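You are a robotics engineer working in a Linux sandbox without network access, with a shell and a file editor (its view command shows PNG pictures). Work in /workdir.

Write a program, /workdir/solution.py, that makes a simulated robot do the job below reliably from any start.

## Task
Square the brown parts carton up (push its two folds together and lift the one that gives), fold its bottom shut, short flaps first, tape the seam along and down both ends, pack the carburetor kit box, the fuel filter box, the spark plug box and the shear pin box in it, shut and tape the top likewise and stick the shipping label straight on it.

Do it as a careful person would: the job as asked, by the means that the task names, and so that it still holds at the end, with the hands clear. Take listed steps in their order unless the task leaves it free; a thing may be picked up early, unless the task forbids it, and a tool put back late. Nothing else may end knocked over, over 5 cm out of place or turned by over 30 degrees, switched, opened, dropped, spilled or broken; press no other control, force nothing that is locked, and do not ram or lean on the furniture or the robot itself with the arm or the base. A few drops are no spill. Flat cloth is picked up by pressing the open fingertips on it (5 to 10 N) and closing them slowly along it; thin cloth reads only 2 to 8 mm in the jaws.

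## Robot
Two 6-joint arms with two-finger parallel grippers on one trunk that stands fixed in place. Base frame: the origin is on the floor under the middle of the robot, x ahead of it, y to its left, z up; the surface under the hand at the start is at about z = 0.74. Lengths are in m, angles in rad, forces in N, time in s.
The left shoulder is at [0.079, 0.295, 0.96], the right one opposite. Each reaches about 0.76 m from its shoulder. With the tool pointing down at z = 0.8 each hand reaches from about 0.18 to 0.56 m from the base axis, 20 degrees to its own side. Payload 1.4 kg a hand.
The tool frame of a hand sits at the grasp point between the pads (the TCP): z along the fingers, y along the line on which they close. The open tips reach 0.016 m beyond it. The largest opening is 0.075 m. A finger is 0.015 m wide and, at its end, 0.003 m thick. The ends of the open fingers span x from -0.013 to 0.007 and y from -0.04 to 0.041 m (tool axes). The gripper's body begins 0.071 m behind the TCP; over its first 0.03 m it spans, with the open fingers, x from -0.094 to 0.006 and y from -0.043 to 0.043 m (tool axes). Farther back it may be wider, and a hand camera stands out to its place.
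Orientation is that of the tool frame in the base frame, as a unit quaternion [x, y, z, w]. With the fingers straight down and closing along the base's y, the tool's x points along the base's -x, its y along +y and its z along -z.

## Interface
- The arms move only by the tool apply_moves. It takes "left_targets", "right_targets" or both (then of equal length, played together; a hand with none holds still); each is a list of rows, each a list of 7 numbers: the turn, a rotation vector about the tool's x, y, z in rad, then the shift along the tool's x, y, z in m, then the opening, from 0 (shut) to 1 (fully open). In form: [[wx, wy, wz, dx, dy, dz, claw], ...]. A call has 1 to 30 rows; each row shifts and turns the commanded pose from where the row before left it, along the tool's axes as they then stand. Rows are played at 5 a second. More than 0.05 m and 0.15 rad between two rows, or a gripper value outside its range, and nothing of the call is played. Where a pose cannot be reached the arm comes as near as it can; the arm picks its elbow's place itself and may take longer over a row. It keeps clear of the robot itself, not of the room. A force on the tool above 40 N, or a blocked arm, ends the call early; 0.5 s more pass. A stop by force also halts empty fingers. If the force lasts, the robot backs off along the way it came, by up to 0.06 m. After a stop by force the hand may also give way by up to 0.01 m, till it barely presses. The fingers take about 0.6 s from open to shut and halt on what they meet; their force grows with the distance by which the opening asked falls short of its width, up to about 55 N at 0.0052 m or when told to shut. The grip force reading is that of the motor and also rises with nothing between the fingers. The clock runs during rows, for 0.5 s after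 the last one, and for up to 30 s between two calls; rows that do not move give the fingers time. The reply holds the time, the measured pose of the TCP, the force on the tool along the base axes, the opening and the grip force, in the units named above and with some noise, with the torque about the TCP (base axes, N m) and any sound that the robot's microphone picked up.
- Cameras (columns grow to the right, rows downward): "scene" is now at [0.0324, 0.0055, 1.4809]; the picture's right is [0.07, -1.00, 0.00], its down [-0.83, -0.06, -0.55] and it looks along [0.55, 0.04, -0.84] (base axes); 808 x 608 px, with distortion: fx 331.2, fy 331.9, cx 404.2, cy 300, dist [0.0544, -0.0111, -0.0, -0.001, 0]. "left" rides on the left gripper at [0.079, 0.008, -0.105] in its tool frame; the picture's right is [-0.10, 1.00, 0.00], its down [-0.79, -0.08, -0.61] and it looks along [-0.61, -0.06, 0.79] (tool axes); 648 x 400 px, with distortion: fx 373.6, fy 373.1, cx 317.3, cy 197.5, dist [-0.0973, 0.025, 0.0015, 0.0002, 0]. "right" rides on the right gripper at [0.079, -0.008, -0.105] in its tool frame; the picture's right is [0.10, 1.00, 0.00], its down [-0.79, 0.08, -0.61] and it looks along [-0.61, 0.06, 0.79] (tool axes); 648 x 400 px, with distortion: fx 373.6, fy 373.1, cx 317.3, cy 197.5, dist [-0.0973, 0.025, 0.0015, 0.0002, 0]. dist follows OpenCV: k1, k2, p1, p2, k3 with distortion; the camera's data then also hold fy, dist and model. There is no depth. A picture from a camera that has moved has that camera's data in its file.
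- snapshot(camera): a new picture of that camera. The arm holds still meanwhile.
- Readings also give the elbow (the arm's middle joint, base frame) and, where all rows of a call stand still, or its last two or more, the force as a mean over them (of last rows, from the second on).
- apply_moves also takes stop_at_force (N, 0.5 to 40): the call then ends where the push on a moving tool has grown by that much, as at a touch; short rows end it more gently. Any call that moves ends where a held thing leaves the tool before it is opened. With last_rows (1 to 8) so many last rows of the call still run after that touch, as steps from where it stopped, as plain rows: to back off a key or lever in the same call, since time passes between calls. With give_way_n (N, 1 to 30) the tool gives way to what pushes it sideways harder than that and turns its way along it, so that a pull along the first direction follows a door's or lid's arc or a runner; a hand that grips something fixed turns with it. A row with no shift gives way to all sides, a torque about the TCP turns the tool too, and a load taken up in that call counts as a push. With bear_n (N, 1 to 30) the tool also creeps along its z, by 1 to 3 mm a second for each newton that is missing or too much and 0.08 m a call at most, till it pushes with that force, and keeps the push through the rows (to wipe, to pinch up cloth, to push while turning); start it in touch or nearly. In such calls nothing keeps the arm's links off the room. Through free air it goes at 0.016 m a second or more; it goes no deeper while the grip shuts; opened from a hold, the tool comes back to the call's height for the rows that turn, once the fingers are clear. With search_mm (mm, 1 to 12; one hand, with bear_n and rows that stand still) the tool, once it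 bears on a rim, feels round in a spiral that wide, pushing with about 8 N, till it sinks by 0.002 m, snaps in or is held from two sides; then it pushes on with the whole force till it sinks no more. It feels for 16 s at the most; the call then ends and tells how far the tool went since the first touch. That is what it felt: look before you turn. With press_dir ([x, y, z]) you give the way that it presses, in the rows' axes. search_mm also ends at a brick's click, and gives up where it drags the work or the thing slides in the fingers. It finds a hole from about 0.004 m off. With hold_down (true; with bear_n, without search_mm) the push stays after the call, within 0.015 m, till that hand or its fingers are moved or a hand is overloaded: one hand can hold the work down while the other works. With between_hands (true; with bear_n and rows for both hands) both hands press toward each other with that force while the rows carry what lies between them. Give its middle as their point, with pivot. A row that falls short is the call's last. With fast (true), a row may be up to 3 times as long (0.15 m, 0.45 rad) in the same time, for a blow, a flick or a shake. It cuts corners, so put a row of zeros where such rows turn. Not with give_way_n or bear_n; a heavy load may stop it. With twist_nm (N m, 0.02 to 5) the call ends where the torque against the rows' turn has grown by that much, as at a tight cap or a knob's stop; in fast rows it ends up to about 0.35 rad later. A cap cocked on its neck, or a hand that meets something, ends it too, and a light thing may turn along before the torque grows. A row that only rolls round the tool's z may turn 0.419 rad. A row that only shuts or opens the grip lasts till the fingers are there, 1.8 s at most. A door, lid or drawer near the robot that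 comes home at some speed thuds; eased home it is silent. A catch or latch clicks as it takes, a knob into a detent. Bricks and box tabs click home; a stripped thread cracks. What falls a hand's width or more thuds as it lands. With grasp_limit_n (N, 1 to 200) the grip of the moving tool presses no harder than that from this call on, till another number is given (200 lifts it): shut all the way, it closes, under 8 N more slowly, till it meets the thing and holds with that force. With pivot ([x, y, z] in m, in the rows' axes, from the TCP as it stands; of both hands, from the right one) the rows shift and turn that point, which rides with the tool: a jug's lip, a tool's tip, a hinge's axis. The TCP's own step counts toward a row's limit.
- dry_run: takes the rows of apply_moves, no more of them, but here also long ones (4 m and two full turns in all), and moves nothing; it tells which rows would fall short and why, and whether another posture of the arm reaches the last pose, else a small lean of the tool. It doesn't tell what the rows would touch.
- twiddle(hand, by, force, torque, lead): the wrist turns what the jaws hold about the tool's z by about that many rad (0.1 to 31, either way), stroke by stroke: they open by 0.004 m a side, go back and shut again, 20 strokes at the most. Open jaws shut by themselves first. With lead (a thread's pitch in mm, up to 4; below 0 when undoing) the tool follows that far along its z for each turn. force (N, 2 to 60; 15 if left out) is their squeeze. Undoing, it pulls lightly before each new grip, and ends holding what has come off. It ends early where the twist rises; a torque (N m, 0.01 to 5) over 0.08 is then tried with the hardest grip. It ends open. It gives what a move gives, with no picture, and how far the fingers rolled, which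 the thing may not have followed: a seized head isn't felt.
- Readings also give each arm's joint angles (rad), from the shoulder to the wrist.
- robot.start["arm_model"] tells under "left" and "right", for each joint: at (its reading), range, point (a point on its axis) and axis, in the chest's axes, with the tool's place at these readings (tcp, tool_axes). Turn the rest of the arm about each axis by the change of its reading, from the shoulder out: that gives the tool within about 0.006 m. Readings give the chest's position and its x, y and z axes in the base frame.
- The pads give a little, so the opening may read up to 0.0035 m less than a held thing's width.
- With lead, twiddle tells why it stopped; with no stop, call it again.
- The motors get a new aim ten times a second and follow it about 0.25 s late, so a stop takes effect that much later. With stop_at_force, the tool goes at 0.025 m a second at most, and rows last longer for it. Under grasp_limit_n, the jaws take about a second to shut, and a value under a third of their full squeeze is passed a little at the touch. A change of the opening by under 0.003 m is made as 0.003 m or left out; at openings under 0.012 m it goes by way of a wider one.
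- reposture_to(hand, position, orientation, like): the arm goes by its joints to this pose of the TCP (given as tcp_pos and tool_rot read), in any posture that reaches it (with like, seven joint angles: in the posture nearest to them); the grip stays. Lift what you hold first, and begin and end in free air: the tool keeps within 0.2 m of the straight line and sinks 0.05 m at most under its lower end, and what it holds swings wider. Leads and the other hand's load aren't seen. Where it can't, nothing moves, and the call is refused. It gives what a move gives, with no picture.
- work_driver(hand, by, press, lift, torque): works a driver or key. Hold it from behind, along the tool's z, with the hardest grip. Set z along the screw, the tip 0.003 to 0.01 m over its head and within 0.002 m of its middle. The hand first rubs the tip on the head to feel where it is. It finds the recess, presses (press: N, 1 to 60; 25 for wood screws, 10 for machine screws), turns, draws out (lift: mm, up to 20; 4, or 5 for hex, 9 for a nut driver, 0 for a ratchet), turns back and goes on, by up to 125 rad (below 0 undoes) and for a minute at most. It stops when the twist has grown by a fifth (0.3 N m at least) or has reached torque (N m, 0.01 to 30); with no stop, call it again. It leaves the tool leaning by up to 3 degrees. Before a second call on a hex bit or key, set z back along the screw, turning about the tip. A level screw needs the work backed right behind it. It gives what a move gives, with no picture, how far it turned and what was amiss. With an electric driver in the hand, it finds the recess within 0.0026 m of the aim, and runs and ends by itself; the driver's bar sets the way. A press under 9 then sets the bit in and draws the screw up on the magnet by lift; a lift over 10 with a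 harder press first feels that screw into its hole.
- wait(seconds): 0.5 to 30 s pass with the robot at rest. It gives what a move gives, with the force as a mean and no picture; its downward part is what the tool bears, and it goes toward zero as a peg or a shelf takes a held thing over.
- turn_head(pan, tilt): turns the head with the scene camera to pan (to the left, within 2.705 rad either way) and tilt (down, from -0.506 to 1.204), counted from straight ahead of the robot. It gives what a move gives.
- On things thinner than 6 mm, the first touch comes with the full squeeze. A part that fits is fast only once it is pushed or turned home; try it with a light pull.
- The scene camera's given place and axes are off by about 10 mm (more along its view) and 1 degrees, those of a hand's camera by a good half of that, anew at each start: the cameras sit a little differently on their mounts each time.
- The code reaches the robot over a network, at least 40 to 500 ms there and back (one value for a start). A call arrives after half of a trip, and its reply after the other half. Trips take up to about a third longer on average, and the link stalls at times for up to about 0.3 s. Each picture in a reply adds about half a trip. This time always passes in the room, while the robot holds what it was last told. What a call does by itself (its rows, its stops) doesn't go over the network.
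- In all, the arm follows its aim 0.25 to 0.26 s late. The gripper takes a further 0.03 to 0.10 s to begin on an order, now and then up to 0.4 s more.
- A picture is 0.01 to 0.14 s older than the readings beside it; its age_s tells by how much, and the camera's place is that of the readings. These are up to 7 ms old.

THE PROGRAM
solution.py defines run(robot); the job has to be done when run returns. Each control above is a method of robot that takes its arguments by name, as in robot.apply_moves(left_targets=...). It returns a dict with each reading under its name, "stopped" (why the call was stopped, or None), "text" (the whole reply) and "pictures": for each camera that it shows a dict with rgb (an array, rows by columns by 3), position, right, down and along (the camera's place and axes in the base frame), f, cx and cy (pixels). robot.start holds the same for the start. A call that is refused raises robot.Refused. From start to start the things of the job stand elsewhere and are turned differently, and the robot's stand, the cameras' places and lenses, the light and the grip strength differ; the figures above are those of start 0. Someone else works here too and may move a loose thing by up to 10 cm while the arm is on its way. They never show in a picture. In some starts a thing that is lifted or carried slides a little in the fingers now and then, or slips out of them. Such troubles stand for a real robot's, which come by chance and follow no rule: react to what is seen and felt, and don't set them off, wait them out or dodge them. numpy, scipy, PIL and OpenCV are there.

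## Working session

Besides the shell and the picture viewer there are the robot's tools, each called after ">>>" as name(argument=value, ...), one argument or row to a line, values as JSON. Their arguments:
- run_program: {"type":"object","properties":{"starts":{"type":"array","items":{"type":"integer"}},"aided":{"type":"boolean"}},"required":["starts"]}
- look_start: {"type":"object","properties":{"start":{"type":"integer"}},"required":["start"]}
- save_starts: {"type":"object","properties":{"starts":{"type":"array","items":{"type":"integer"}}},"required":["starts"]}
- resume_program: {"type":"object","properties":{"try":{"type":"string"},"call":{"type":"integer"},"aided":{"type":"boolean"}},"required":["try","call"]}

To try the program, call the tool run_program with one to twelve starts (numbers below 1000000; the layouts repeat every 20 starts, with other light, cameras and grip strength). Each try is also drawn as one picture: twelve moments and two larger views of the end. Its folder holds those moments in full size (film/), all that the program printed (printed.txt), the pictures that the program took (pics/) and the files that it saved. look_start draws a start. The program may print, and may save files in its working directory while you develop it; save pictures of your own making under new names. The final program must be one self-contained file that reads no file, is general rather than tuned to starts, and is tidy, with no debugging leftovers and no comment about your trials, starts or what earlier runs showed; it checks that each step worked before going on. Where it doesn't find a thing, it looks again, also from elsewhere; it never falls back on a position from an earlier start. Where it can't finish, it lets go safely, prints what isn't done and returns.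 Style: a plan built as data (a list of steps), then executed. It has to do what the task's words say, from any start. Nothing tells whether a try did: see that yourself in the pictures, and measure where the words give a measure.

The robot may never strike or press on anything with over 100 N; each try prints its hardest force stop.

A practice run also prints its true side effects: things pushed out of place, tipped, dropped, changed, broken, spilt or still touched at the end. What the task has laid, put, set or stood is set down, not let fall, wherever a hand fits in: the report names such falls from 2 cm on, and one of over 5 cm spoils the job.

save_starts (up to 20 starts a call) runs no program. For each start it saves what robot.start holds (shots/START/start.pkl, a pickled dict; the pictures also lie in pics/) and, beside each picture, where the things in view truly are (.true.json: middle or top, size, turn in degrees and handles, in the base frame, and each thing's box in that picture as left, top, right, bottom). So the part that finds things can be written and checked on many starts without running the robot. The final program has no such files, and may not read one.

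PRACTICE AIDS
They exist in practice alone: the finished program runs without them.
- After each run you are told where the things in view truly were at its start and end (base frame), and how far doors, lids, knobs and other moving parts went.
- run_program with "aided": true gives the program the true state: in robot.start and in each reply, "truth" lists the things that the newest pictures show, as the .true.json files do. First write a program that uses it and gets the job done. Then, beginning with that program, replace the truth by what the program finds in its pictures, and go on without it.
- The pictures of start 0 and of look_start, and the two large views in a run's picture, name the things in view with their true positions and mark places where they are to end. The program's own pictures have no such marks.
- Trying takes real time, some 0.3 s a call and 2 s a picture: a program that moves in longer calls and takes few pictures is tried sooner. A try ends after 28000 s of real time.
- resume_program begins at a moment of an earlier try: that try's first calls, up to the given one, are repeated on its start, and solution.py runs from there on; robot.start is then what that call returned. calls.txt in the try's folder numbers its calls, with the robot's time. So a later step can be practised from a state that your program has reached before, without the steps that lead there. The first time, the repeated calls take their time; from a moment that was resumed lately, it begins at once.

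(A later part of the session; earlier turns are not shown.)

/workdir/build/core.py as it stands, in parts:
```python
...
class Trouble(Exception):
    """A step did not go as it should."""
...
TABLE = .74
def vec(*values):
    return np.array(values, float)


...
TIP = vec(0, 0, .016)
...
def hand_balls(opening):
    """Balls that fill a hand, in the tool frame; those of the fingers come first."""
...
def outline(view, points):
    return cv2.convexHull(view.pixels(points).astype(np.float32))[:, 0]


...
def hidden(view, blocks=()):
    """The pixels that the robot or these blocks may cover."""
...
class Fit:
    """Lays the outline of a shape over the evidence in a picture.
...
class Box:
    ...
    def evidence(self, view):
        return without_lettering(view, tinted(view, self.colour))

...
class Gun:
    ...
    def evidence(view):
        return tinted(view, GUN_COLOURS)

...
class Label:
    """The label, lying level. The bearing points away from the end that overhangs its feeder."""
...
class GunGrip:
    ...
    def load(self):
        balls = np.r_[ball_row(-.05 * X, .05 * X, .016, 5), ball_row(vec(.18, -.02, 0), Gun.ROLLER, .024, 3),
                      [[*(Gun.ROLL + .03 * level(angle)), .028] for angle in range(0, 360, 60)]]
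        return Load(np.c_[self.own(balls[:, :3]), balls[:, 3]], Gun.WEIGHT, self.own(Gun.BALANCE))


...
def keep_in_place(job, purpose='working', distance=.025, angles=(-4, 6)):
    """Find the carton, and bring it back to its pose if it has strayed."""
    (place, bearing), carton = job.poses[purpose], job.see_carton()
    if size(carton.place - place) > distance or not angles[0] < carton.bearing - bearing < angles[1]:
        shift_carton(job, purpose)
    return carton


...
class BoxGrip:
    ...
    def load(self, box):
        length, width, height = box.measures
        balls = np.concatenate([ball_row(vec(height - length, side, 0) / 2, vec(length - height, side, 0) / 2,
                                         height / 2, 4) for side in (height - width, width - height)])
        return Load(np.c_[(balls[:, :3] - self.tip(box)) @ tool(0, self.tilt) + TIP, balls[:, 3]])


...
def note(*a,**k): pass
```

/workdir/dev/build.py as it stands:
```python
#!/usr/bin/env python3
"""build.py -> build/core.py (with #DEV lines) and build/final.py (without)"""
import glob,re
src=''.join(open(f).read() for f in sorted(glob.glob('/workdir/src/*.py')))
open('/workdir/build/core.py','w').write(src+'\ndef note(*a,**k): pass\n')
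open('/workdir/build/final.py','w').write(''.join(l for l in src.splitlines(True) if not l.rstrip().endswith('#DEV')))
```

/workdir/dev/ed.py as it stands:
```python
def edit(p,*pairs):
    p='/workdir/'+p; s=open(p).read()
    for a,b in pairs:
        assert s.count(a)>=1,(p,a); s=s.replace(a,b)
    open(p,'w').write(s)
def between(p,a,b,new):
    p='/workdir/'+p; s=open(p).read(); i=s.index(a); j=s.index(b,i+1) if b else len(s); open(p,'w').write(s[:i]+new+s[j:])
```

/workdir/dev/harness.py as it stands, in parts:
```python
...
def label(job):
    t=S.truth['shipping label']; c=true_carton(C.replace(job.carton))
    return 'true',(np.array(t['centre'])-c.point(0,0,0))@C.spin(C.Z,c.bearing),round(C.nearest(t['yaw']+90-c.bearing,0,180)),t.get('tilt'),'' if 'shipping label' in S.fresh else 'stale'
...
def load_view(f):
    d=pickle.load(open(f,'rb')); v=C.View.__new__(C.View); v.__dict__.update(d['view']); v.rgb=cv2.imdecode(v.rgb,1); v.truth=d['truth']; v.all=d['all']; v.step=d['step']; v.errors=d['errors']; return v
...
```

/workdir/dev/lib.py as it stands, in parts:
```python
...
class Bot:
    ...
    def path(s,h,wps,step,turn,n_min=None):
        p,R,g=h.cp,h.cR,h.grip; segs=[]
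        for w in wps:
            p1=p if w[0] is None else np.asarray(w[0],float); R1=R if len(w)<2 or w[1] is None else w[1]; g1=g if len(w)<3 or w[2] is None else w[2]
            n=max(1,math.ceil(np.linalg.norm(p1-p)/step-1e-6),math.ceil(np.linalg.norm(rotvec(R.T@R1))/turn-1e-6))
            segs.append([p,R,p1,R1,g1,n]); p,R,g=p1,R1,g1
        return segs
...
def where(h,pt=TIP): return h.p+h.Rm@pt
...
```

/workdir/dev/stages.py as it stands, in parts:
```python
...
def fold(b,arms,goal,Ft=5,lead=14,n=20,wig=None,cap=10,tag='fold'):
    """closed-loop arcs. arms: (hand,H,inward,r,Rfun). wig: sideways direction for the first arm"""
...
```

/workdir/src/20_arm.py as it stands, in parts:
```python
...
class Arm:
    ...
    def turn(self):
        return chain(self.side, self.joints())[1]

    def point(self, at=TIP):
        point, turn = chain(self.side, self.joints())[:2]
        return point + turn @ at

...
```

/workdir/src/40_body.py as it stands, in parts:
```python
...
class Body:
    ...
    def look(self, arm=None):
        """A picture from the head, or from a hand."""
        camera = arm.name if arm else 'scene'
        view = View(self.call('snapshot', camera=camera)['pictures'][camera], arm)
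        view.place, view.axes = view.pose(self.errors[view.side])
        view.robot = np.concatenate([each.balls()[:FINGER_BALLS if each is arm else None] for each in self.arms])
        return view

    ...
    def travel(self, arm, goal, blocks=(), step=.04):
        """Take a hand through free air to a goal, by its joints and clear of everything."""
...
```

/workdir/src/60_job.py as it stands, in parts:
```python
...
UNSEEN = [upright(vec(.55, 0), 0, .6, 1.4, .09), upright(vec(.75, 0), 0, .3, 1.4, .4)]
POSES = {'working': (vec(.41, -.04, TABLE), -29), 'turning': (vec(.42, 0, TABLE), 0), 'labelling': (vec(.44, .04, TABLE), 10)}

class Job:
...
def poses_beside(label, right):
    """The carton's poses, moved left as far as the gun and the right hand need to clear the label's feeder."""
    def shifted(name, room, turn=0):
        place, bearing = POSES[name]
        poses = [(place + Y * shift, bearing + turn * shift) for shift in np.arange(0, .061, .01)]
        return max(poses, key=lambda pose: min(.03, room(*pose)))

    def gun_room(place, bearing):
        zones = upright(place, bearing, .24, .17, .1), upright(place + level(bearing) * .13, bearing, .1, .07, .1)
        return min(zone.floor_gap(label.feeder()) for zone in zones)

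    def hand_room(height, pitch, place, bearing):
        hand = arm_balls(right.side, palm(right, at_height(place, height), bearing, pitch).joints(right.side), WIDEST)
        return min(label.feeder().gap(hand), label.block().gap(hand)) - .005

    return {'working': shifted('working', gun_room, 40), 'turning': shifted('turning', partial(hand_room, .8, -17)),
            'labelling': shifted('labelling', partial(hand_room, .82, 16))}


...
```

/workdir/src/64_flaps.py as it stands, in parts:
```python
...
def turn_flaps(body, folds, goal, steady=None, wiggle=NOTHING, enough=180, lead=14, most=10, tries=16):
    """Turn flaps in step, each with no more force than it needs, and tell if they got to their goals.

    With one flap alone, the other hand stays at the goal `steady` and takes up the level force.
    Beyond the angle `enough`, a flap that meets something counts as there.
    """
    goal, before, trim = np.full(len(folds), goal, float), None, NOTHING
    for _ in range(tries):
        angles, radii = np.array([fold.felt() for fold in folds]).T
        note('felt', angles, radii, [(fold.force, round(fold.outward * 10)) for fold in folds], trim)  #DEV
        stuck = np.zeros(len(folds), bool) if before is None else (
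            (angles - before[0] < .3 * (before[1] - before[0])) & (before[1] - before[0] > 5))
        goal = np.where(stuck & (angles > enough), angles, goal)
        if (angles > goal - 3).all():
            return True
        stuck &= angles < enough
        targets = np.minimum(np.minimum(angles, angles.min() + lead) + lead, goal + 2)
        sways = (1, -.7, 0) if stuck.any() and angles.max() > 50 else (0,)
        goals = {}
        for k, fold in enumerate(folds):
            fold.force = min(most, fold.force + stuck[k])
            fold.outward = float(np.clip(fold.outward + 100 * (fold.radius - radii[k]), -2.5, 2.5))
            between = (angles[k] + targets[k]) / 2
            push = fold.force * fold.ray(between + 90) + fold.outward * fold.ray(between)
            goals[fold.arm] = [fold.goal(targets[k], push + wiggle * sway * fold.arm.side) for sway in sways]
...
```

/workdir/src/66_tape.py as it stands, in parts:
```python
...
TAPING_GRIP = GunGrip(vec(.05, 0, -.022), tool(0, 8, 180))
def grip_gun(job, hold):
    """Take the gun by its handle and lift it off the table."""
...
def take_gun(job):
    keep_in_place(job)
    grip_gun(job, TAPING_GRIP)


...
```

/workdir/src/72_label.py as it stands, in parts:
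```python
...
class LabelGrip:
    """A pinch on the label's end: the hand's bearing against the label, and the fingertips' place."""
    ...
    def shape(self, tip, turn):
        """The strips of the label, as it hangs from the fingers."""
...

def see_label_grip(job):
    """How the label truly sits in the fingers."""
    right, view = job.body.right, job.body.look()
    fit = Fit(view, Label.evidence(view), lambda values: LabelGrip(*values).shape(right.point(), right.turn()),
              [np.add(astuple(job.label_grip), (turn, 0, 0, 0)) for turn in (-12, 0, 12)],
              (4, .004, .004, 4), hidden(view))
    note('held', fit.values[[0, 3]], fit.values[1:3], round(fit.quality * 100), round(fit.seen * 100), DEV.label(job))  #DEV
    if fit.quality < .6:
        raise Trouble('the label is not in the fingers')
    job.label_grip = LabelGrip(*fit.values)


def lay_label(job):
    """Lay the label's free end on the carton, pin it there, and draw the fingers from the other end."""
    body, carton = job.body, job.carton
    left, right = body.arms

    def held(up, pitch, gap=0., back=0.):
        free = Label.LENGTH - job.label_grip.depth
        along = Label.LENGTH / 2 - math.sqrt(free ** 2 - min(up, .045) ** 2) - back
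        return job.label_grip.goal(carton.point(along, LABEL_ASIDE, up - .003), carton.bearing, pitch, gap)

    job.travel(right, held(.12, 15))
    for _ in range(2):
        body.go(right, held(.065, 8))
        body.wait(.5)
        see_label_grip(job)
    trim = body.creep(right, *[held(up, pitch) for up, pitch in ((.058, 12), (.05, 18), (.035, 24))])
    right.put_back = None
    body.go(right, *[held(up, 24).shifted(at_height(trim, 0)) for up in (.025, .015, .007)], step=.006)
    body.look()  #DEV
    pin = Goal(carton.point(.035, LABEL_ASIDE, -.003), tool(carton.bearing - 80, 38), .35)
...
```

```bash
cd /workdir && dev/py <<'E'
from ed import *
edit('src/60_job.py',("(vec(.41, -.04, TABLE), -29)","(vec(.41, -.04, TABLE), -26)"),("shifted('working', gun_room, 40)","shifted('working', gun_room, 80)"))
edit('src/66_tape.py',("""    keep_in_place(job)
    grip_gun(job, TAPING_GRIP)""","""    keep_in_place(job, 'working', .018, (-3, 8))
    grip_gun(job, TAPING_GRIP)"""))
edit('src/64_flaps.py',("""    Beyond the angle `enough`, a flap that meets something counts as there.
""","""    Beyond the angle `enough`, or somewhat before it under a hard push, a flap that meets something
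    counts as there.
"""),("""        goal = np.where(stuck & (angles > enough), angles, goal)
        if (angles > goal - 3).all():
            return True
        stuck &= angles < enough
""","""        home = angles > enough - 6 * np.array([max(0, fold.force - 5) for fold in folds])
        goal = np.where(stuck & home, angles, goal)
        if (angles > goal - 3).all():
            return True
        stuck &= ~home
"""))
E
ls runs/094_start3 | head -30; ls runs/094_start3/*.pkl | tail -5; awk '/^== 29/{c++} c>=1' runs/094_start3/log.txt | cut -c1-220 | head -40; cat dev/harness.py
```

```text
calls.txt
ck00_0.pkl
ck01_63.pkl
ck02_133.pkl
ck03_186.pkl
ck04_192.pkl
ck05_208.pkl
ck06_219.pkl
ck07_246.pkl
ck08_283.pkl
ck09_296.pkl
ck09_366.pkl
ck09_435.pkl
ck10_305.pkl
ck10_375.pkl
ck10_460.pkl
ck11_512.pkl
ck12_519.pkl
ck13_536.pkl
ck14_556.pkl
ck15_576.pkl
ck16_593.pkl
ck17_613.pkl
ck18_644.pkl
ck19_675.pkl
ck20_706.pkl
ck21_760.pkl
ck22_789.pkl
ck23_827.pkl
ck24_836.pkl
runs/094_start3/v969_right.pkl
runs/094_start3/v975_scene.pkl
runs/094_start3/v978_scene.pkl
runs/094_start3/v983_scene.pkl
runs/094_start3/v987_right.pkl
== 29 lay the label on the carton (call 941, t 1538)
#942 R 408,120,971 e0,0,1 o0   | C[448,98,795]y9t90 bbf90 btf90 fbf90 ftf90 ltf90 lw88 rbf90 rtf90
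#943 R 411,120,922 e3,1,6 o0   | C[448,98,795]y9t90 bbf90 btf90 fbf90 ftf90 ltf90 lw88 rbf90 rtf90
#944 wait   | C[448,98,795]y9t90 bbf90 btf90 fbf90 ftf90 ltf90 lw88 rbf90 rtf90
#945 look scene | C[448,98,795]y9t90 bbf90 btf90 fbf90 ftf90 ltf90 lw88 rbf90 rtf90
    held [18.2,-17.6] [8,-6] 60 94 (true [10,31,57] -1 24 )
  print: Trying to lay the label on the carton: the label is not in the fingers.
TROUBLE 29 Trouble('the label is not in the fingers')
  @ see_label_grip:2398 < lay_label:2416 < carry_out:2539
#946 look scene | C[448,98,795]y9t90 bbf90 btf90 fbf90 ftf90 ltf90 lw88 rbf90 rtf90
#947 L 263,495,1109 e1,-2,1 o75   | C[448,98,795]y9t90 bbf90 btf90 fbf90 ftf90 ltf90 lw88 rbf90 rtf90
#948 R 412,117,993 e1,-2,-8 o0   | C[448,98,795]y9t90 bbf90 btf90 fbf90 ftf90 ltf90 lw88 rbf90 rtf90
#949 L 260,501,1031 e0,1,1 o75   | C[448,98,795]y9t90 bbf90 btf90 fbf90 ftf90 ltf90 lw88 rbf90 rtf90
#950 R 452,-202,914 e3,2,-1 o0   | C[448,98,795]y9t90 bbf90 btf90 ftf90 ltf90 lw88 rtf90
#951 R 462,-206,826 e-2,2,7 o0   | C[448,98,795]y9t90 bbf90 btf90 ltf90 lw88 rbf90 rtf90
#952 R 463,-205,827 e-1,3,8 o20   | C[448,98,795]y9t90 bbf90 btf90 ltf90 lw88 rbf90 rtf90
#953 R 416,-193,818 e-1,2,-4 o20   | C[448,98,795]y9t90 bbf90 btf90 ftf90 ltf90 lw88 rbf90 rtf90
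#954 R 260,-498,1024 e0,2,-5 o75   | C[433,174,795]y9t90
#955 wait   | C[433,174,795]y9t90
== 28 take the label (call 955, t 1562)
#956 look scene | C[433,174,795]y9t90
    find shipping label ([494,-211,815] -15.8 97 100)
#957 R 405,-204,857 e0,2,0 o34   | C[448,98,795]y9t90 bbf90 btf90 ftf90 ltf90 lw88 rbf90 rtf90
#958 wait   | C[448,98,795]y9t90 bbf90 btf90 ftf90 ltf90 lw88 rbf90 rtf90
#959 look right | C[448,98,795]y9t90 bbf90 btf90 ftf90 ltf90 lw88 rbf90 rtf90
    label 0 50 [-2,-3,0] 419m 85
#960 R 419,-194,821 e-5,0,-2 o34   | C[448,98,795]y9t90 bbf90 btf90 ftf90 ltf90 lw88 rbf90 rtf90
    miss [5,0,2]
#961 R 433,-198,815 e-5,1,0 o34   | C[448,98,795]y9t90 bbf90 btf90 ftf90 ltf90 lw88 rbf90 rtf90
    miss [4,0,-1]
#962 R 447,-201,815 e-4,1,0 o34   | C[448,98,795]y9t90 bbf90 btf90 ftf90 ltf90 lw88 rbf90 rtf90
    miss [0,0,-1]
#963 R 454,-204,814 e-5,0,-1 o34   | C[448,98,795]y9t90 bbf90 btf90 ltf90 lw88 rbf90 rtf90
    miss [1,1,0]
#964 R 463,-204,816 e-5,1,1 o34   | C[448,98,795]y9t90 bbf90 btf90 ltf90 lw88 rbf90 rtf90
    miss [0,-2,-2]
#965 look right | C[448,98,795]y9t90 bbf90 btf90 ltf90 lw88 rbf90 rtf90
#966 R 466,-203,827 e6,2,10 o0   | C[448,98,795]y9t90 bbf90 btf90 ltf90 lw88 rbf90 rtf90
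#967 look right | C[448,98,795]y9t90 bbf90 btf90 ltf90 lw88 rbf90 rtf90
#968 R 458,-205,907 e-4,1,-6 o0   | C[448,98,795]y9t90 bbf90 btf90 ftf90 ltf90 lw88 rtf90
"""dev runner: logs every call, saves views with truth, checkpoints before each step"""
import sys,os,pickle,time,traceback,glob,shutil
import numpy as np, cv2
np.set_printoptions(precision=3,suppress=True,linewidth=200)
sys.path.insert(0,'/workdir/build')
import core as C
I=lambda v:','.join(str(int(round(x))) for x in v)
class S: n=0; truth={}; fresh={}; f=None; job=None; step=''; raw=[]; t=0
def log(*a): print(*a,file=S.f,flush=True)
def fmt(x):
    if isinstance(x,(tuple,list)): return '('+' '.join(map(fmt,x))+')'
    if isinstance(x,np.ndarray): return '['+(I(x.ravel()*1e3) if abs(x).max()<1.3 else ','.join(f'{v:.1f}' for v in x.ravel()))+']'
    if isinstance(x,float): return f'{x*1e3:.0f}m' if abs(x)<1 else f'{x:.1f}'
    return str(x)
def note(*a): log('    '+' '.join(map(fmt,a)))
def cstr(T):
    out=[]
    for n,t in T.items():
        if n=='carton':
            c=np.array(t['centre'])
            if 'carton back wall' in T: c=(c+T['carton back wall']['centre'])/2
            out.append(f"C[{I(c*1e3)}]y{t['yaw']:.0f}t{t['tilt']}")
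        elif 'now' in t and abs(t['now'])>1.5 and 'back wall' not in n and 'right wall' not in n: out.append(f"{''.join(w[0] for w in n.split()[1:])}{t['now']:.0f}")
    return ' '.join(sorted(out))
def take(r):
    if r.get('truth') is not None:
        S.fresh={t['name'].replace('brown parts ',''):t for t in r['truth']}; S.truth.update(S.fresh)
    S.t=r.get('t',S.t)
def true_carton(c,T=None):
    T=T or S.truth; f=np.array(T['carton']['centre']); m=(f+T['carton back wall']['centre'])/2
    c.place=C.at_height(m,.74)
    if c.quarters!=1: c.bearing=float(C.nearest(T['carton']['yaw'],-25,180))
    c.shear=T['carton left wall']['now']-90
    names=['right bottom','left bottom','front bottom','back bottom'] if c.quarters==0 else ['left top','right top','front top','back top']
    c.flaps=np.array([T[f'carton {n} flap']['now'] for n in names],float)
    return c
S.true_carton=true_carton
def carton_error(c):
    try: t=true_carton(C.replace(c)); return 'err',(c.place-t.place)[:2],round(c.bearing-t.bearing),'true',I(t.flaps)
    except Exception: return '?'
S.carton_error=carton_error
def gun_pose(arm,hold):
    t=S.fresh.get('red tape gun')
    if not t: return None
    h=np.array(t['handles'][0]); d=np.array(t['centre'])-h; G=arm.turn()@hold.turn.T
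    w=C.unit(G[:,2]-C.unit(d)*(G[:,2]@C.unit(d))); Gt=C.frame(w,d)@C.frame(C.Z,C.vec(.0937,.0177,0)).T
    return h+Gt@C.Gun.ROLLER,G
def gun_error(arm,hold):
    p=gun_pose(arm,hold); return p and (p[0]-arm.point(hold.own(C.Gun.ROLLER)))@p[1]
def true_roller(run):
    p=gun_pose(run.body.right,C.TAPING_GRIP); c=true_carton(C.replace(run.carton))
    return p and (p[0]-c.point(0,0,0))@C.spin(C.Z,c.bearing)
S.gun_error,S.true_roller=gun_error,true_roller
def box_error(b):
    t=S.truth[b.name]; return (b.place-t['centre'])[:2],round(C.nearest(b.bearing-t['yaw'],0,180))
def box_in_hand(a,b):
    t=S.truth[b.name]; return (np.array(t['centre'])-a.point())@a.turn(),'tilt',t.get('tilt'),'z',t['centre'][2],'' if b.name in S.fresh else 'stale'
def packed(job):
    c=true_carton(C.replace(job.carton)); out=[]
    for b in job.boxes:
        t=S.truth[b.name]
        if b.packed: out.append(f"{b.name[:2]} {I((np.array(t['centre'])-c.place)@C.spin(C.Z,c.bearing)*1e3-C.Z*(7.4+500*b.measures[2]))} y{C.nearest(t['yaw']-c.bearing,0,180):.0f} t{t.get('tilt')}"+('' if b.name in S.fresh else '?'))
    return '; '.join(out)
S.box_error,S.box_in_hand,S.packed=box_error,box_in_hand,packed
def label(job):
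    t=S.truth['shipping label']; c=true_carton(C.replace(job.carton))
    return 'true',(np.array(t['centre'])-c.point(0,0,0))@C.spin(C.Z,c.bearing),round(C.nearest(t['yaw']+90-c.bearing,0,180)),t.get('tilt'),'' if 'shipping label' in S.fresh else 'stale'
S.label=label
def auto(robot):
    """the checkpoint that a resumed run starts from"""
    r=robot.start; start=os.getcwd().rsplit('_',1)[1]; best=None
    if 't' in r and r['t']<.01: return None
    for f in glob.glob(f'/workdir/runs/*_{start}/marks.txt'):
        for l in open(f):
            ck,*v=l.split(); v=np.array(v,float); d=abs(v[0]-r['t'])*.002+np.abs(v[1:]-np.r_[r['left_tcp_pos'],r['right_tcp_pos']]).sum()
            if best is None or d<=best[0]: best=d,os.path.dirname(f)+'/'+ck
    return best[1]
def gaps(body,a):
    j=S.job; b=a.balls(); out=[]
    if j is None or any(x.place is None for x in (j.label,j.gun,*j.boxes)): return
    things={'leaflet':j.leaflet}
    if 'label' not in S.step or 'turn' in S.step: things.update(feeder=j.label.feeder(),label=j.label.block())
    if 'gun' not in S.step and 'tape' not in S.step: things['gun']=j.gun.block()
    if 'box' not in S.step: things.update({x.name[:4]:x.block() for x in j.boxes if not x.packed})
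    g={n:x.gap(b) for n,x in things.items() if x is not None}
    g['body']=C.body_gap(C.arm_balls(a.side,C.solve_joints(a.side,*a.aim),a.opening))+.004; g['LR']=C.ball_gap(b,body.other(a).balls())
    out=[f'{n}{v*1e3:.0f}' for n,v in g.items() if v<.008]
    if out: log('    GAP',a.name[0],*out)
def patch():
    call,look=C.Body.call,C.Body.look
    def mycall(s,name,**kw):
        S.n+=1; r=call(s,name,**kw); take(r)
        if name=='snapshot': return r
        arms=[a for a in s.arms if a.name+'_targets' in kw]
        std=('t:','left_','right_','chest','head pan','left joints allow','right joints allow','stops so far','stopped in')
        extra=' / '.join(l for l in r['text'].split('\n') if not l.startswith(std))
        def aim(a):
            p,R=a.aim
            for row in kw[a.name+'_targets']: p,R=p+R@row[3:6],R@C.from_rotvec(row[:3])
            return p,R
        old={a:a.aim for a in arms}
        for a in arms: a.aim=aim(a)
        log(f'#{S.n}',*([name] if not arms else []),*[f"{a.name[0].upper()} {I(a.point()*1e3)} e{I((np.array(r[a.name+'_tcp_pos'])-a.aim[0])*1e3)} o{a.opening*1e3:.0f}" for a in arms],(r['stopped'] or '')[:90],extra[:160],'|',cstr(S.fresh))
        for a in arms: gaps(s,a)
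        for a in arms: a.aim=old[a]
        return r
    def mylook(s,arm=None,*a,**k):
        v=look(s,arm,*a,**k); name=arm.name if arm else 'scene'; log(f'#{S.n} look {name} |',cstr(S.fresh))
        v.n=S.n; d=dict(v.__dict__); d['rgb']=cv2.imencode('.png',v.rgb)[1]
        pickle.dump(dict(view=d,truth=dict(S.fresh),all=dict(S.truth),step=S.step,errors=s.errors),open(f'v{S.n:03d}_{name}.pkl','wb'))
        return v
    C.Body.call,C.Body.look,C.note=mycall,mylook,note; C.DEV=S
def load_view(f):
    d=pickle.load(open(f,'rb')); v=C.View.__new__(C.View); v.__dict__.update(d['view']); v.rgb=cv2.imdecode(v.rgb,1); v.truth=d['truth']; v.all=d['all']; v.step=d['step']; v.errors=d['errors']; return v
def trouble(e):
    log('TROUBLE',S.k,repr(e)[:230]); log('  @',' < '.join(f'{f.name}:{f.lineno}' for f in traceback.extract_tb(e.__traceback__)[::-1][:5]))
    try: S.job.body.look()
    except Exception: pass
    if S.strict: raise RuntimeError('stop at trouble')
S.trouble=trouble
def run(robot,resume=None,stop=None,plan=None,after=None,strict=False,first=None):
    """resume: checkpoint file; stop: index of the first step that is not run"""
    C.print=lambda *a:log('  print:',' '.join(a)[:120])
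    S.f=open('log.txt','a'); patch(); take(robot.start); k=0; S.strict=strict
    if plan: C.PLAN=plan
    shutil.copy('/workdir/build/core.py','core_used.py')
    resume=resume or auto(robot)
    if resume:
        job,k,S.n,T=pickle.load(open(resume,'rb')); S.truth={**T,**S.truth}; job.body.robot=robot
        for n,x in vars(C.Job(job.body)).items(): vars(job).setdefault(n,x)
        for a in job.body.arms:
            for n,x in vars(C.Arm(a.name,a.side)).items(): vars(a).setdefault(n,x)
            if isinstance(a.load,np.ndarray): a.load=C.TAPING_GRIP.load()
        old=[a.point() for a in job.body.arms]
        if 'left_tcp_pos' in robot.start:
            for a in job.body.arms: a.read(robot.start)
        log('resumed',resume,S.n,[I((a.point()-p)*1e3) for a,p in zip(job.body.arms,old)],'|',cstr(S.fresh))
    else: job=C.Job(C.Body(robot))
    if first is not None: k=first
    S.job=job; t0=time.time(); end='done'; troubles=C.Counter(); fresh=True
    while True:
        if not fresh: r=job.body.call('wait',seconds=.5); print(f'ck{k:02d}_{S.n}.pkl',r['t'],*r['left_tcp_pos'],*r['right_tcp_pos'],file=open('marks.txt','a'))
        fresh=False; job.view=None; job.body.robot=None; pickle.dump((job,k,S.n,S.truth),open(f'ck{k:02d}_{S.n}.pkl','wb')); job.body.robot=robot
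        if k==len(C.PLAN) or (stop is not None and k>=stop): break
        S.k=k; S.step=C.PLAN[k].what; log(f'== {k} {S.step} (call {S.n}, t {S.t:.0f})')
        try: k=C.carry_out(job,k,troubles)
        except Exception as e:
            end=f'FAIL {k} {e!r}'; log(end); log('  @',' < '.join(f'{f.name}:{f.lineno}' for f in traceback.extract_tb(e.__traceback__)[::-1][:5])); break
        if k is None: end=f'FAIL {S.k}'; break
    try:
        if after and end=='done': after(job)
    except Exception as e: end=f'FAIL after: {e!r}'; log(end); log('  @',' < '.join(f'{f.name}:{f.lineno}' for f in traceback.extract_tb(e.__traceback__)[::-1][:5]))
    try: job.body.look(); job.body.call('turn_head',pan=2.6,tilt=-.5)
    except Exception: pass
    log('END',end,f't {S.t:.0f} real {time.time()-t0:.0f}')
```

```bash
cd /workdir && dev/py <<'E'
from ed import *
between('src/72_label.py','def see_label_grip(job):','def lay_label(job):','''def see_label_grip(job, glare):
    """How the label truly sits in the fingers. The pixels in `glare` are white without it."""
    right, view = job.body.right, job.body.look()
    fit = Fit(view, Label.evidence(view), lambda values: LabelGrip(*values).shape(right.point(), right.turn()),
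              [np.add(astuple(job.label_grip), (turn, 0, 0, 0)) for turn in (-12, 0, 12)],
              (4, .004, .004, 4), hidden(view) | glare)
    grip = LabelGrip(*fit.values)
    note('held', fit.values[[0, 3]], fit.values[1:3], round(fit.quality * 100), round(fit.seen * 100), DEV.label(job))  #DEV
    if fit.quality < .6 or not -.005 < grip.depth < .045 or abs(grip.aside) > .03:
        raise Trouble('the label is not in the fingers')
    job.label_grip = grip


''')
edit('src/72_label.py',("""    job.travel(right, held(.12, 15))
""","""    glare = binary_dilation(Label.evidence(body.look()) > -.3, iterations=2)
    job.travel(right, held(.12, 15))
"""),("        see_label_grip(job)\n","        see_label_grip(job, glare)\n"))
E
python3 dev/build.py; ls runs/094_start3/v9[3-9]*; python3 dev/views.py 3 2 330,130,530,330 runs/094_start3/v945_scene.pkl runs/094_start3/v956_scene.pkl runs/094_start3/v975_scene.pkl
```

```text
runs/094_start3/v935_right.pkl
runs/094_start3/v937_right.pkl
runs/094_start3/v939_right.pkl
runs/094_start3/v945_scene.pkl
runs/094_start3/v946_scene.pkl
runs/094_start3/v956_scene.pkl
runs/094_start3/v959_right.pkl
runs/094_start3/v965_right.pkl
runs/094_start3/v967_right.pkl
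runs/094_start3/v969_right.pkl
runs/094_start3/v975_scene.pkl
runs/094_start3/v978_scene.pkl
runs/094_start3/v983_scene.pkl
runs/094_start3/v987_right.pkl
```

View /workdir/pics/a.png

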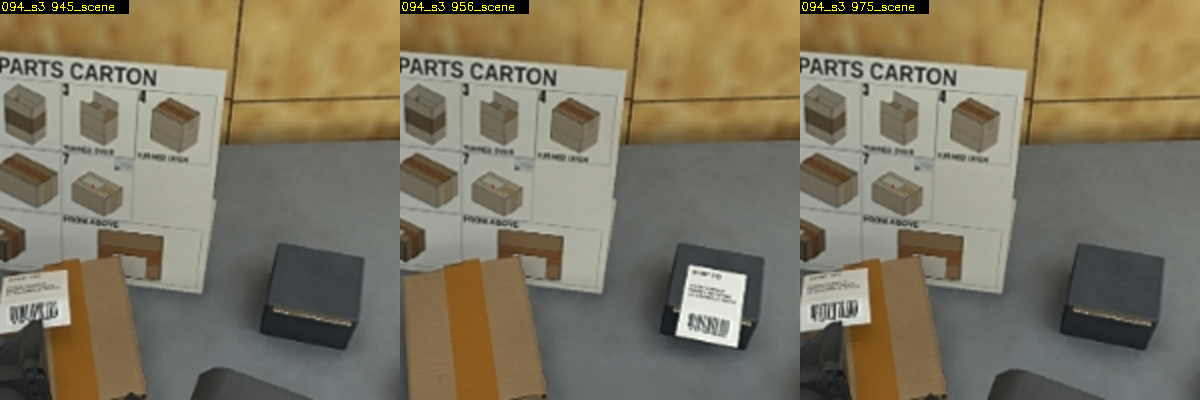

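```bash
cd /workdir && cat > /tmp/gl.py <<'E'
import sys,pickle
sys.path.insert(0,'/workdir/dev')
import harness as H, core as C, numpy as np, cv2
from core import *
import glob
ck=sorted(glob.glob('runs/094_start3/ck29*'))[0]
job,k,n,T=pickle.load(open(ck,'rb'))
v0=H.load_view('runs/094_start3/v956_scene.pkl')
glare=binary_dilation(Label.evidence(v0)>-.3,iterations=2)
out=[]
for n in (945,975):
    v=H.load_view(f'runs/094_start3/v{n}_scene.pkl')
    # the right hand's pose from the balls of the view
    nb=len(v.robot)//2; b=v.robot[nb:]
    hb=hand_balls(0); A=hb[:,:3]; Bp=b[:len(hb),:3]
    Ac,Bc=A-A.mean(0),Bp-Bp.mean(0); U,_,Vt=np.linalg.svd(Bc.T@Ac); Rm=U@np.diag([1,1,np.linalg.det(U@Vt)])@Vt; p=Bp.mean(0)-Rm@A.mean(0)
    tip=p+Rm@TIP
    for g in (False,glare):
        fit=Fit(v,Label.evidence(v),lambda x:LabelGrip(*x).shape(tip,Rm),[np.add(astuple(LabelGrip(0)),(t,0,0,0)) for t in (-12,0,12)],(4,.004,.004,4),hidden(v)|g)
        print(n,fit.values.round(3),round(fit.quality,2),round(fit.seen,2))
        im=v.rgb.copy(); im[hidden(v)|g]//=2; im=cv2.resize(im,None,fx=3,fy=3)
        for s in LabelGrip(*fit.values).shape(tip,Rm): cv2.polylines(im,[(outline(v,s)*3+1).astype(np.int32)],True,(255,0,0),1)
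        out.append(im[200*3:330*3,280*3:400*3,::-1])
cv2.imwrite('pics/a.png',np.hstack(out))
E
python3 /tmp/gl.py
```

```text
945 [ 18.195   0.008  -0.006 -17.569] 0.6 0.94
945 [ 1.111  0.014 -0.001 11.056] 1.03 0.8
975 [ 8.909 -0.099 -0.004 17.737] 0.68 0.96
975 [ 0.924  0.008  0.    10.999] 1.03 0.83
```

View /workdir/pics/a.png

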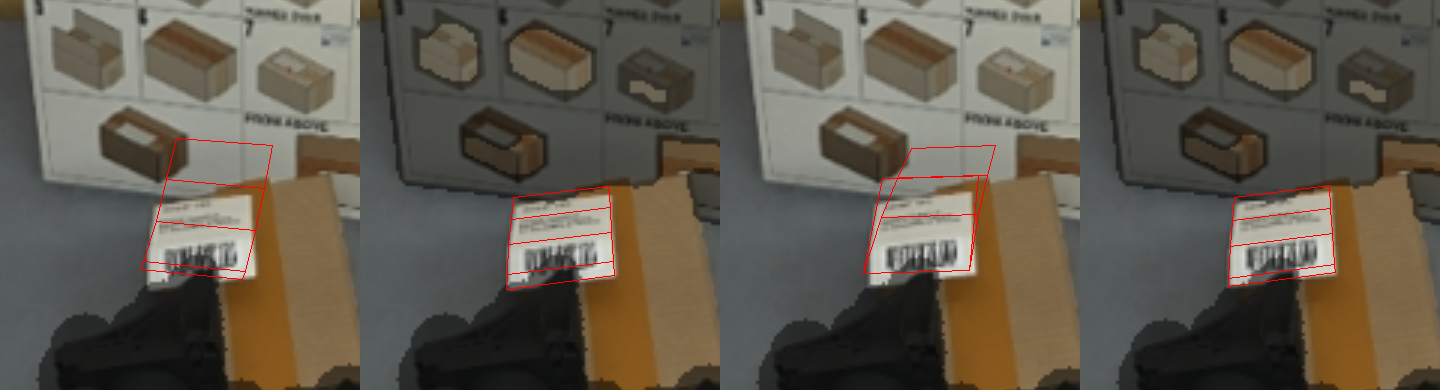

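```bash
cd /workdir && cp dev/stub.py solution.py && cat solution.py
```

```text
import sys; sys.path.insert(0,'/workdir/dev'); import harness
def run(robot): harness.run(robot)
```

>>> run_program(
  starts=[3,17,0,9],
  aided=true,
)

```text
start 3: the program ran to its end; ended at 1388 s after 840 calls; force stops 0; side effects: none; picture: runs/095_start3/film.png
truly, at the start (base frame, m): brown parts carton middle [0.38, 0.039, 0.742], turned -104.0 degrees; carburetor kit box middle [0.379, 0.309, 0.757], turned 57.0 degrees; brown parts carton inside top [0.335, 0.051, 0.818], turned -104.0 degrees; fuel filter box middle [0.516, 0.23, 0.761], turned -168.0 degrees; spark plug box middle [0.216, 0.236, 0.753], turned -124.0 degrees; shear pin box middle [0.267, 0.447, 0.755], turned 1.0 degrees; shipping label middle [0.514, -0.214, 0.815], turned -105.0 degrees; brown parts carton back bottom flap middle [0.255, -0.084, 0.751], turned to 0.0 degrees (shut 90.0, open 0.0); brown parts carton front bottom flap middle [0.292, 0.062, 0.742], turned to 0.0 degrees (shut 90.0, open 0.0); brown parts carton left bottom flap middle [0.303, 0.09, 0.748], turned to 0.0 degrees (shut 90.0, open 0.0); brown parts carton back wall middle [0.343, -0.106, 0.751], turned to 178.0 degrees (shut 90.0, open 0.0); brown parts carton left wall middle [0.388, 0.068, 0.748], turned to 2.0 degrees (shut 90.0, open 0.0); brown parts carton back top flap middle [0.432, -0.129, 0.751], turned to 0.0 degrees (shut 90.0, open 0.0); brown parts carton front top flap middle [0.469, 0.016, 0.742], turned to 0.0 degrees (shut 90.0, open 0.0); brown parts carton left top flap middle [0.472, 0.047, 0.748], turned to 0.0 degrees (shut 90.0, open 0.0); label feeder middle [0.539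, -0.221, 0.777], turned -105.0 degrees
truly, at the end (base frame, m): brown parts carton middle [0.427, 0.171, 0.795], turned 9.0 degrees; carburetor kit box middle [0.396, 0.122, 0.764], turned 12.0 degrees; fuel filter box middle [0.404, 0.054, 0.768], turned -169.0 degrees; spark plug box middle [0.499, 0.07, 0.76], turned -171.0 degrees; shear pin box middle [0.487, 0.139, 0.762], turned 10.0 degrees; shipping label middle [0.439, 0.129, 0.85], turned -81.0 degrees; red tape gun middle [0.346, -0.388, 0.769], turned -6.0 degrees
truly, parts that move: brown parts carton back bottom flap turns from 90 (shut) to 0 (open) degrees: 0 at the start, -85.1 to 90.3 on the way, 90 at the end; brown parts carton front bottom flap turns from 90 (shut) to 0 (open) degrees: 0 at the start, 0 to 90.3 on the way, 90 at the end; brown parts carton left bottom flap turns from 90 (shut) to 0 (open) degrees: 0 at the start, 0 to 147.2 on the way, 89.7 at the end; brown parts carton back wall turns from 90 (shut) to 0 (open) degrees: 178 at the start, 45 to 178 on the way, 92.5 at the end; brown parts carton left wall turns from 90 (shut) to 0 (open) degrees: 2 at the start, 2 to 135 on the way, 87.5 at the end; brown parts carton back top flap turns from 90 (shut) to 0 (open) degrees: 0 at the start, -1 to 90.3 on the way, 90.2 at the end; brown parts carton front top flap turns from 90 (shut) to 0 (open) degrees: 0 at the start, -3.7 to 90.3 on the way, 90.2 at the end; brown parts carton left top flap turns from 90 (shut) to 0 (open) degrees: 0 at the start, -68 to 135.3 on the way, 89.9 at the end

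start 17: the program ran to its end; ended at 1568 s after 839 calls; force stops 0; side effects: none; picture: runs/095_start17/film.png
truly, at the start (base frame, m): brown parts carton middle [0.295, 0.029, 0.742], turned -66.0 degrees; carburetor kit box middle [0.51, 0.436, 0.757], turned -66.0 degrees; brown parts carton inside top [0.252, 0.01, 0.818], turned -66.0 degrees; fuel filter box middle [0.42, 0.282, 0.761], turned 158.0 degrees; spark plug box middle [0.259, 0.451, 0.753], turned -143.0 degrees; shear pin box middle [0.262, 0.249, 0.755], turned 65.0 degrees; shipping label middle [0.501, -0.236, 0.815], turned -96.0 degrees; brown parts carton left wall middle [0.282, 0.056, 0.748], turned to 2.0 degrees (shut 90.0, open 0.0); brown parts carton left bottom flap middle [0.203, 0.02, 0.748], turned to 0.0 degrees (shut 90.0, open 0.0); brown parts carton front bottom flap middle [0.212, -0.009, 0.742], turned to 0.0 degrees (shut 90.0, open 0.0); brown parts carton back wall middle [0.357, -0.108, 0.751], turned to 178.0 degrees (shut 90.0, open 0.0); brown parts carton back bottom flap middle [0.273, -0.145, 0.751], turned to 0.0 degrees (shut 90.0, open 0.0); brown parts carton left top flap middle [0.362, 0.093, 0.748], turned to 0.0 degrees (shut 90.0, open 0.0); brown parts carton front top flap middle [0.378, 0.067, 0.742], turned to 0.0 degrees (shut 90.0, open 0.0); brown parts carton back top flap middle [0.44, -0.07, 0.751], turned to 0.0 degrees (shut 90.0, open 0.0); label feeder middle [0.527, -0.238, 0.777], turned -96.0 degrees
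truly, at the end (base frame, m): brown parts carton middle [0.432, 0.156, 0.795], turned 9.0 degrees; carburetor kit box middle [0.402, 0.111, 0.764], turned 10.0 degrees; fuel filter box middle [0.409, 0.041, 0.768], turned -172.0 degrees; spark plug box middle [0.496, 0.055, 0.76], turned -172.0 degrees; shear pin box middle [0.492, 0.124, 0.762], turned 9.0 degrees; red tape gun middle [0.362, -0.427, 0.769], turned -22.0 degrees
truly, parts that move: brown parts carton left wall turns from 90 (shut) to 0 (open) degrees: 2 at the start, 2 to 135 on the way, 87.6 at the end; brown parts carton left bottom flap turns from 90 (shut) to 0 (open) degrees: 0 at the start, 0 to 139.5 on the way, 89.7 at the end; brown parts carton front bottom flap turns from 90 (shut) to 0 (open) degrees: 0 at the start, 0 to 90.3 on the way, 90 at the end; brown parts carton back wall turns from 90 (shut) to 0 (open) degrees: 178 at the start, 45 to 178 on the way, 92.4 at the end; brown parts carton back bottom flap turns from 90 (shut) to 0 (open) degrees: 0 at the start, -74.1 to 90.3 on the way, 90 at the end; brown parts carton left top flap turns from 90 (shut) to 0 (open) degrees: 0 at the start, -68.8 to 135.3 on the way, 89.9 at the end; brown parts carton front top flap turns from 90 (shut) to 0 (open) degrees: 0 at the start, 0 to 90.3 on the way, 90.2 at the end; brown parts carton back top flap turns from 90 (shut) to 0 (open) degrees: 0 at the start, -1.4 to 90.3 on the way, 90.2 at the end

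start 0: the program ran to its end; ended at 1402 s after 788 calls; force stops 0; side effects: none; picture: runs/095_start0/film.png
truly, at the start (base frame, m): brown parts carton middle [0.413, 0.027, 0.742], turned -75.0 degrees; carburetor kit box middle [0.301, 0.264, 0.757], turned 61.0 degrees; brown parts carton inside top [0.368, 0.015, 0.818], turned -75.0 degrees; fuel filter box middle [0.413, 0.206, 0.761], turned 171.0 degrees; spark plug box middle [0.573, 0.145, 0.753], turned 87.0 degrees; shear pin box middle [0.355, 0.4, 0.755], turned 145.0 degrees; shipping label middle [0.621, -0.263, 0.815], turned -75.0 degrees; brown parts carton back bottom flap middle [0.364, -0.142, 0.751], turned to 0.0 degrees (shut 90.0, open 0.0); brown parts carton front bottom flap middle [0.325, 0.003, 0.742], turned to 0.0 degrees (shut 90.0, open 0.0); brown parts carton left bottom flap middle [0.321, 0.033, 0.748], turned to 0.0 degrees (shut 90.0, open 0.0); brown parts carton back wall middle [0.452, -0.118, 0.751], turned to 178.0 degrees (shut 90.0, open 0.0); brown parts carton left wall middle [0.406, 0.056, 0.748], turned to 2.0 degrees (shut 90.0, open 0.0); brown parts carton back top flap middle [0.541, -0.094, 0.751], turned to 0.0 degrees (shut 90.0, open 0.0); brown parts carton left top flap middle [0.49, 0.079, 0.748], turned to 0.0 degrees (shut 90.0, open 0.0); brown parts carton front top flap middle [0.502, 0.05, 0.742], turned to 0.0 degrees (shut 90.0, open 0.0); red tape gun middle [0.379, -0.373, 0.769], turned -5.0 degrees
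truly, at the end (base frame, m): brown parts carton middle [0.429, 0.123, 0.795], turned 10.0 degrees; carburetor kit box middle [0.401, 0.073, 0.764], turned 14.0 degrees; fuel filter box middle [0.409, 0.006, 0.768], turned -170.0 degrees; spark plug box middle [0.501, 0.023, 0.76], turned 10.0 degrees; shear pin box middle [0.49, 0.09, 0.762], turned -170.0 degrees; red tape gun middle [0.37, -0.366, 0.769], turned -5.0 degrees
truly, parts that move: brown parts carton back bottom flap turns from 90 (shut) to 0 (open) degrees: 0 at the start, -55.5 to 90.3 on the way, 90 at the end; brown parts carton front bottom flap turns from 90 (shut) to 0 (open) degrees: 0 at the start, 0 to 90.3 on the way, 90 at the end; brown parts carton left bottom flap turns from 90 (shut) to 0 (open) degrees: 0 at the start, 0 to 150.2 on the way, 89.7 at the end; brown parts carton back wall turns from 90 (shut) to 0 (open) degrees: 178 at the start, 45 to 178 on the way, 92.5 at the end; brown parts carton left wall turns from 90 (shut) to 0 (open) degrees: 2 at the start, 2 to 135 on the way, 87.5 at the end; brown parts carton back top flap turns from 90 (shut) to 0 (open) degrees: 0 at the start, -0.9 to 90.3 on the way, 90.2 at the end; brown parts carton left top flap turns from 90 (shut) to 0 (open) degrees: 0 at the start, -62.5 to 135.3 on the way, 89.9 at the end; brown parts carton front top flap turns from 90 (shut) to 0 (open) degrees: 0 at the start, 0 to 90.3 on the way, 90.3 at the end

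start 9: the program ran to its end; ended at 1511 s after 870 calls; force stops 0; side effects: none; picture: runs/095_start9/film.png
truly, at the start (base frame, m): brown parts carton middle [0.348, -0.061, 0.742], turned -62.0 degrees; carburetor kit box middle [0.454, 0.253, 0.757], turned -48.0 degrees; brown parts carton inside top [0.307, -0.084, 0.818], turned -62.0 degrees; fuel filter box middle [0.443, 0.149, 0.761], turned -173.0 degrees; spark plug box middle [0.263, 0.163, 0.753], turned -167.0 degrees; shear pin box middle [0.296, 0.345, 0.755], turned 51.0 degrees; shipping label middle [0.609, -0.359, 0.815], turned -93.0 degrees; brown parts carton left bottom flap middle [0.257, -0.076, 0.748], turned to 0.0 degrees (shut 90.0, open 0.0); brown parts carton front bottom flap middle [0.268, -0.105, 0.742], turned to 0.0 degrees (shut 90.0, open 0.0); brown parts carton left wall middle [0.334, -0.035, 0.748], turned to 2.0 degrees (shut 90.0, open 0.0); brown parts carton back bottom flap middle [0.339, -0.237, 0.751], turned to 0.0 degrees (shut 90.0, open 0.0); brown parts carton back wall middle [0.42, -0.193, 0.751], turned to 178.0 degrees (shut 90.0, open 0.0); brown parts carton left top flap middle [0.411, 0.007, 0.748], turned to 0.0 degrees (shut 90.0, open 0.0); brown parts carton front top flap middle [0.429, -0.018, 0.742], turned to 0.0 degrees (shut 90.0, open 0.0); brown parts carton back top flap middle [0.5, -0.15, 0.751], turned to 0.0 degrees (shut 90.0, open 0.0); label feeder middle [0.635, -0.36, 0.777], turned -93.0 degrees
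truly, at the end (base frame, m): brown parts carton middle [0.421, 0.118, 0.795], turned 12.0 degrees; carburetor kit box middle [0.389, 0.063, 0.764], turned 12.0 degrees; fuel filter box middle [0.399, -0.006, 0.768], turned -170.0 degrees; spark plug box middle [0.486, 0.013, 0.76], turned -170.0 degrees; shear pin box middle [0.476, 0.081, 0.762], turned 12.0 degrees; shipping label middle [0.609, -0.359, 0.815], turned -93.0 degrees; red tape gun middle [0.4, -0.514, 0.769], turned -2.0 degrees
truly, parts that move: brown parts carton left bottom flap turns from 90 (shut) to 0 (open) degrees: 0 at the start, 0 to 151.9 on the way, 89.7 at the end; brown parts carton front bottom flap turns from 90 (shut) to 0 (open) degrees: 0 at the start, -1.8 to 90.3 on the way, 90 at the end; brown parts carton left wall turns from 90 (shut) to 0 (open) degrees: 2 at the start, 2 to 135 on the way, 87.4 at the end; brown parts carton back bottom flap turns from 90 (shut) to 0 (open) degrees: 0 at the start, -50.9 to 90.3 on the way, 90 at the end; brown parts carton back wall turns from 90 (shut) to 0 (open) degrees: 178 at the start, 45 to 178 on the way, 92.6 at the end; brown parts carton left top flap turns from 90 (shut) to 0 (open) degrees: 0 at the start, -64.4 to 135.3 on the way, 90 at the end; brown parts carton front top flap turns from 90 (shut) to 0 (open) degrees: 0 at the start, -1.3 to 90.3 on the way, 90.3 at the end; brown parts carton back top flap turns from 90 (shut) to 0 (open) degrees: 0 at the start, -1.9 to 90.3 on the way, 90.2 at the end
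```

```bash
cd /workdir; dev/st 095 200; for s in 3 17 0 9; do grep -E "stuck|held|laid" runs/095_start$s/log.txt | cut -c1-160; done
```

```text
095_start0 END done t 1402 real 1648
095_start3 END done t 1388 real 1630
095_start9 #70 1 'the carburetor kit box is not where it was') @see_box:2173<grip_box:2192<move_box:2235<clear_work_area:224
    #800 28 'the label is still on its feeder') @take_label:2378
    #821 28 'the label is still on its feeder') @take_label:2378
    #842 28 'the label is still on its feeder') @take_label:2378
    #863 28 'the label is still on its feeder') @take_label:2378
    END FAIL 28 t 1511 real 1732
095_start17 END done t 1568 real 1853
    held [-0.7,15.4] [18,1] 85 81 (true [6,30,50] 0 24 )
    held [-0.5,15.4] [18,1] 86 81 (true [7,29,51] -1 23 )
    laid (true [1,33,-3] 0 0 )
    stuck 1m 34m -285m 96 (true [2,33,-3] 0 0 )
    held [1.0,15.9] [22,-1] 86 77 (true [2,34,53] 0 24 )
    held [0.6,15.8] [24,-3] 80 74 (true [3,35,53] 1 24 )
    laid (true [5,33,-3] 1 0 )
    stuck 1m 32m 804m 98 (true [6,32,-3] 0 0 )
    held [-0.4,16.9] [19,-4] 100 78 (true [4,37,53] 1 24 )
    held [-0.7,17.3] [21,-5] 99 77 (true [4,37,53] 1 24 )
    laid (true [3,31,-2] 0 0 )
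    stuck 0m 31m 342m 96 (true [3,31,-3] 0 0 )
```

```bash
cd /workdir && awk '/^== 28/{c++} c==1' runs/095_start9/log.txt | cut -d'|' -f1 | cut -c1-200 | head -50; ls runs/095_start9/v7[89]* runs/095_start9/v80*
```

```text
== 28 take the label (call 785, t 1386)
#786 look scene 
    find shipping label ([602,-352,815] -2.8 92 100)
#787 R 517,-367,863 e2,1,5 o34   
#788 wait   
#789 look right 
    label 0 50 [-2,-10,0] -1.3 81
#790 R 527,-358,824 e-2,1,1 o34   
    miss [2,-1,-2]
#791 R 542,-359,816 e-1,1,1 o34   
    miss [0,-1,-1]
#792 R 558,-360,818 e2,2,4 o34   
    miss [-4,-1,-3]
#793 R 563,-360,817 e1,2,4 o34   
    miss [-1,-1,-2]
#794 R 563,-361,816 e-4,2,5 o34   
    miss [6,0,-1]
#795 look right 
#796 R 564,-362,815 e1,2,3 o0   
#797 look right 
#798 R 568,-360,907 e0,1,-7 o0   
#799 look right 
    left behind 88 (true [81,-429,-38] -15 0 )
#800 R 568,-358,907 e0,2,-6 o38   
  print: Trying to take the label: the label is still on its feeder.
TROUBLE 28 Trouble('the label is still on its feeder')
  @ take_label:2378 < carry_out:2543
#801 look scene 
#802 L 265,505,1114 e3,2,3 o75   
#803 R 568,-358,981 e0,0,-7 o38   
#804 L 265,500,1035 e4,0,6 o75   
#805 R 264,-499,1026 e5,1,-3 o75   
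#806 wait   
runs/095_start9/v784_scene.pkl
runs/095_start9/v786_scene.pkl
runs/095_start9/v789_right.pkl
runs/095_start9/v795_right.pkl
runs/095_start9/v797_right.pkl
runs/095_start9/v799_right.pkl
runs/095_start9/v801_scene.pkl
runs/095_start9/v807_scene.pkl
```

```bash
cd /workdir && python3 dev/views.py 2 1 - runs/095_start9/v789_right.pkl runs/095_start9/v795_right.pkl runs/095_start9/v797_right.pkl runs/095_start9/v799_right.pkl; for s in 3 17 0; do awk '/^== 28/{c++} c==1' runs/095_start$s/log.txt | cut -d'|' -f1 | cut -c1-200 | head -22 | grep -v miss; done
```

```text
== 28 take the label (call 784, t 1288)
#785 look scene 
    find shipping label ([504,-216,815] -15.0 97 100)
#786 R 414,-214,859 e-2,0,1 o34   
#787 wait   
#788 look right 
    label 0 50 [0,-2,0] -28m 85
#789 R 429,-202,819 e-6,-1,-3 o34   
#790 R 445,-204,816 e-6,-1,-1 o34   
#791 R 458,-206,815 e-6,-1,-1 o34   
#792 R 468,-209,816 e-5,-1,0 o34   
#793 R 475,-210,814 e-6,0,-2 o34   
#794 look right 
#795 R 476,-208,825 e3,0,6 o0   
#796 look right 
#797 R 470,-210,906 e-4,0,-9 o0   
#798 look right 
== 28 take the label (call 783, t 1457)
#784 look scene 
    find shipping label ([496,-228,815] -5.4 95 100)
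#785 R 408,-237,859 e0,2,1 o35   
#786 wait   
#787 look right 
    label 0 50 [5,-4,0] 646m 92
#788 R 424,-225,821 e-6,0,-2 o35   
#789 R 439,-227,815 e-6,-1,0 o35   
#790 R 455,-225,816 e-5,1,1 o35   
#791 R 463,-228,817 e-4,1,1 o35   
#792 R 469,-228,815 e-6,1,1 o35   
#793 look right 
#794 R 471,-227,823 e4,2,7 o0   
#795 look right 
#796 R 465,-229,909 e-4,-1,-6 o0   
#797 look right 
== 28 take the label (call 732, t 1296)
#733 look scene 
    find shipping label ([607,-264,815] 14.2 93 100)
#734 R 527,-306,863 e-1,-1,4 o34   
#735 wait   
#736 look right 
    label 0 50 [4,-7,0] 280m 80
#737 R 537,-288,823 e-4,0,-1 o34   
#738 R 552,-285,815 e-4,0,0 o34   
#739 R 568,-282,819 e-1,0,3 o34   
#740 R 575,-280,818 e-1,0,4 o34   
#741 R 580,-279,814 e-2,-1,2 o34   
#742 look right 
#743 R 578,-279,825 e3,1,9 o0   
#744 look right 
#745 R 578,-278,906 e-2,1,-9 o0   
#746 look right 
```

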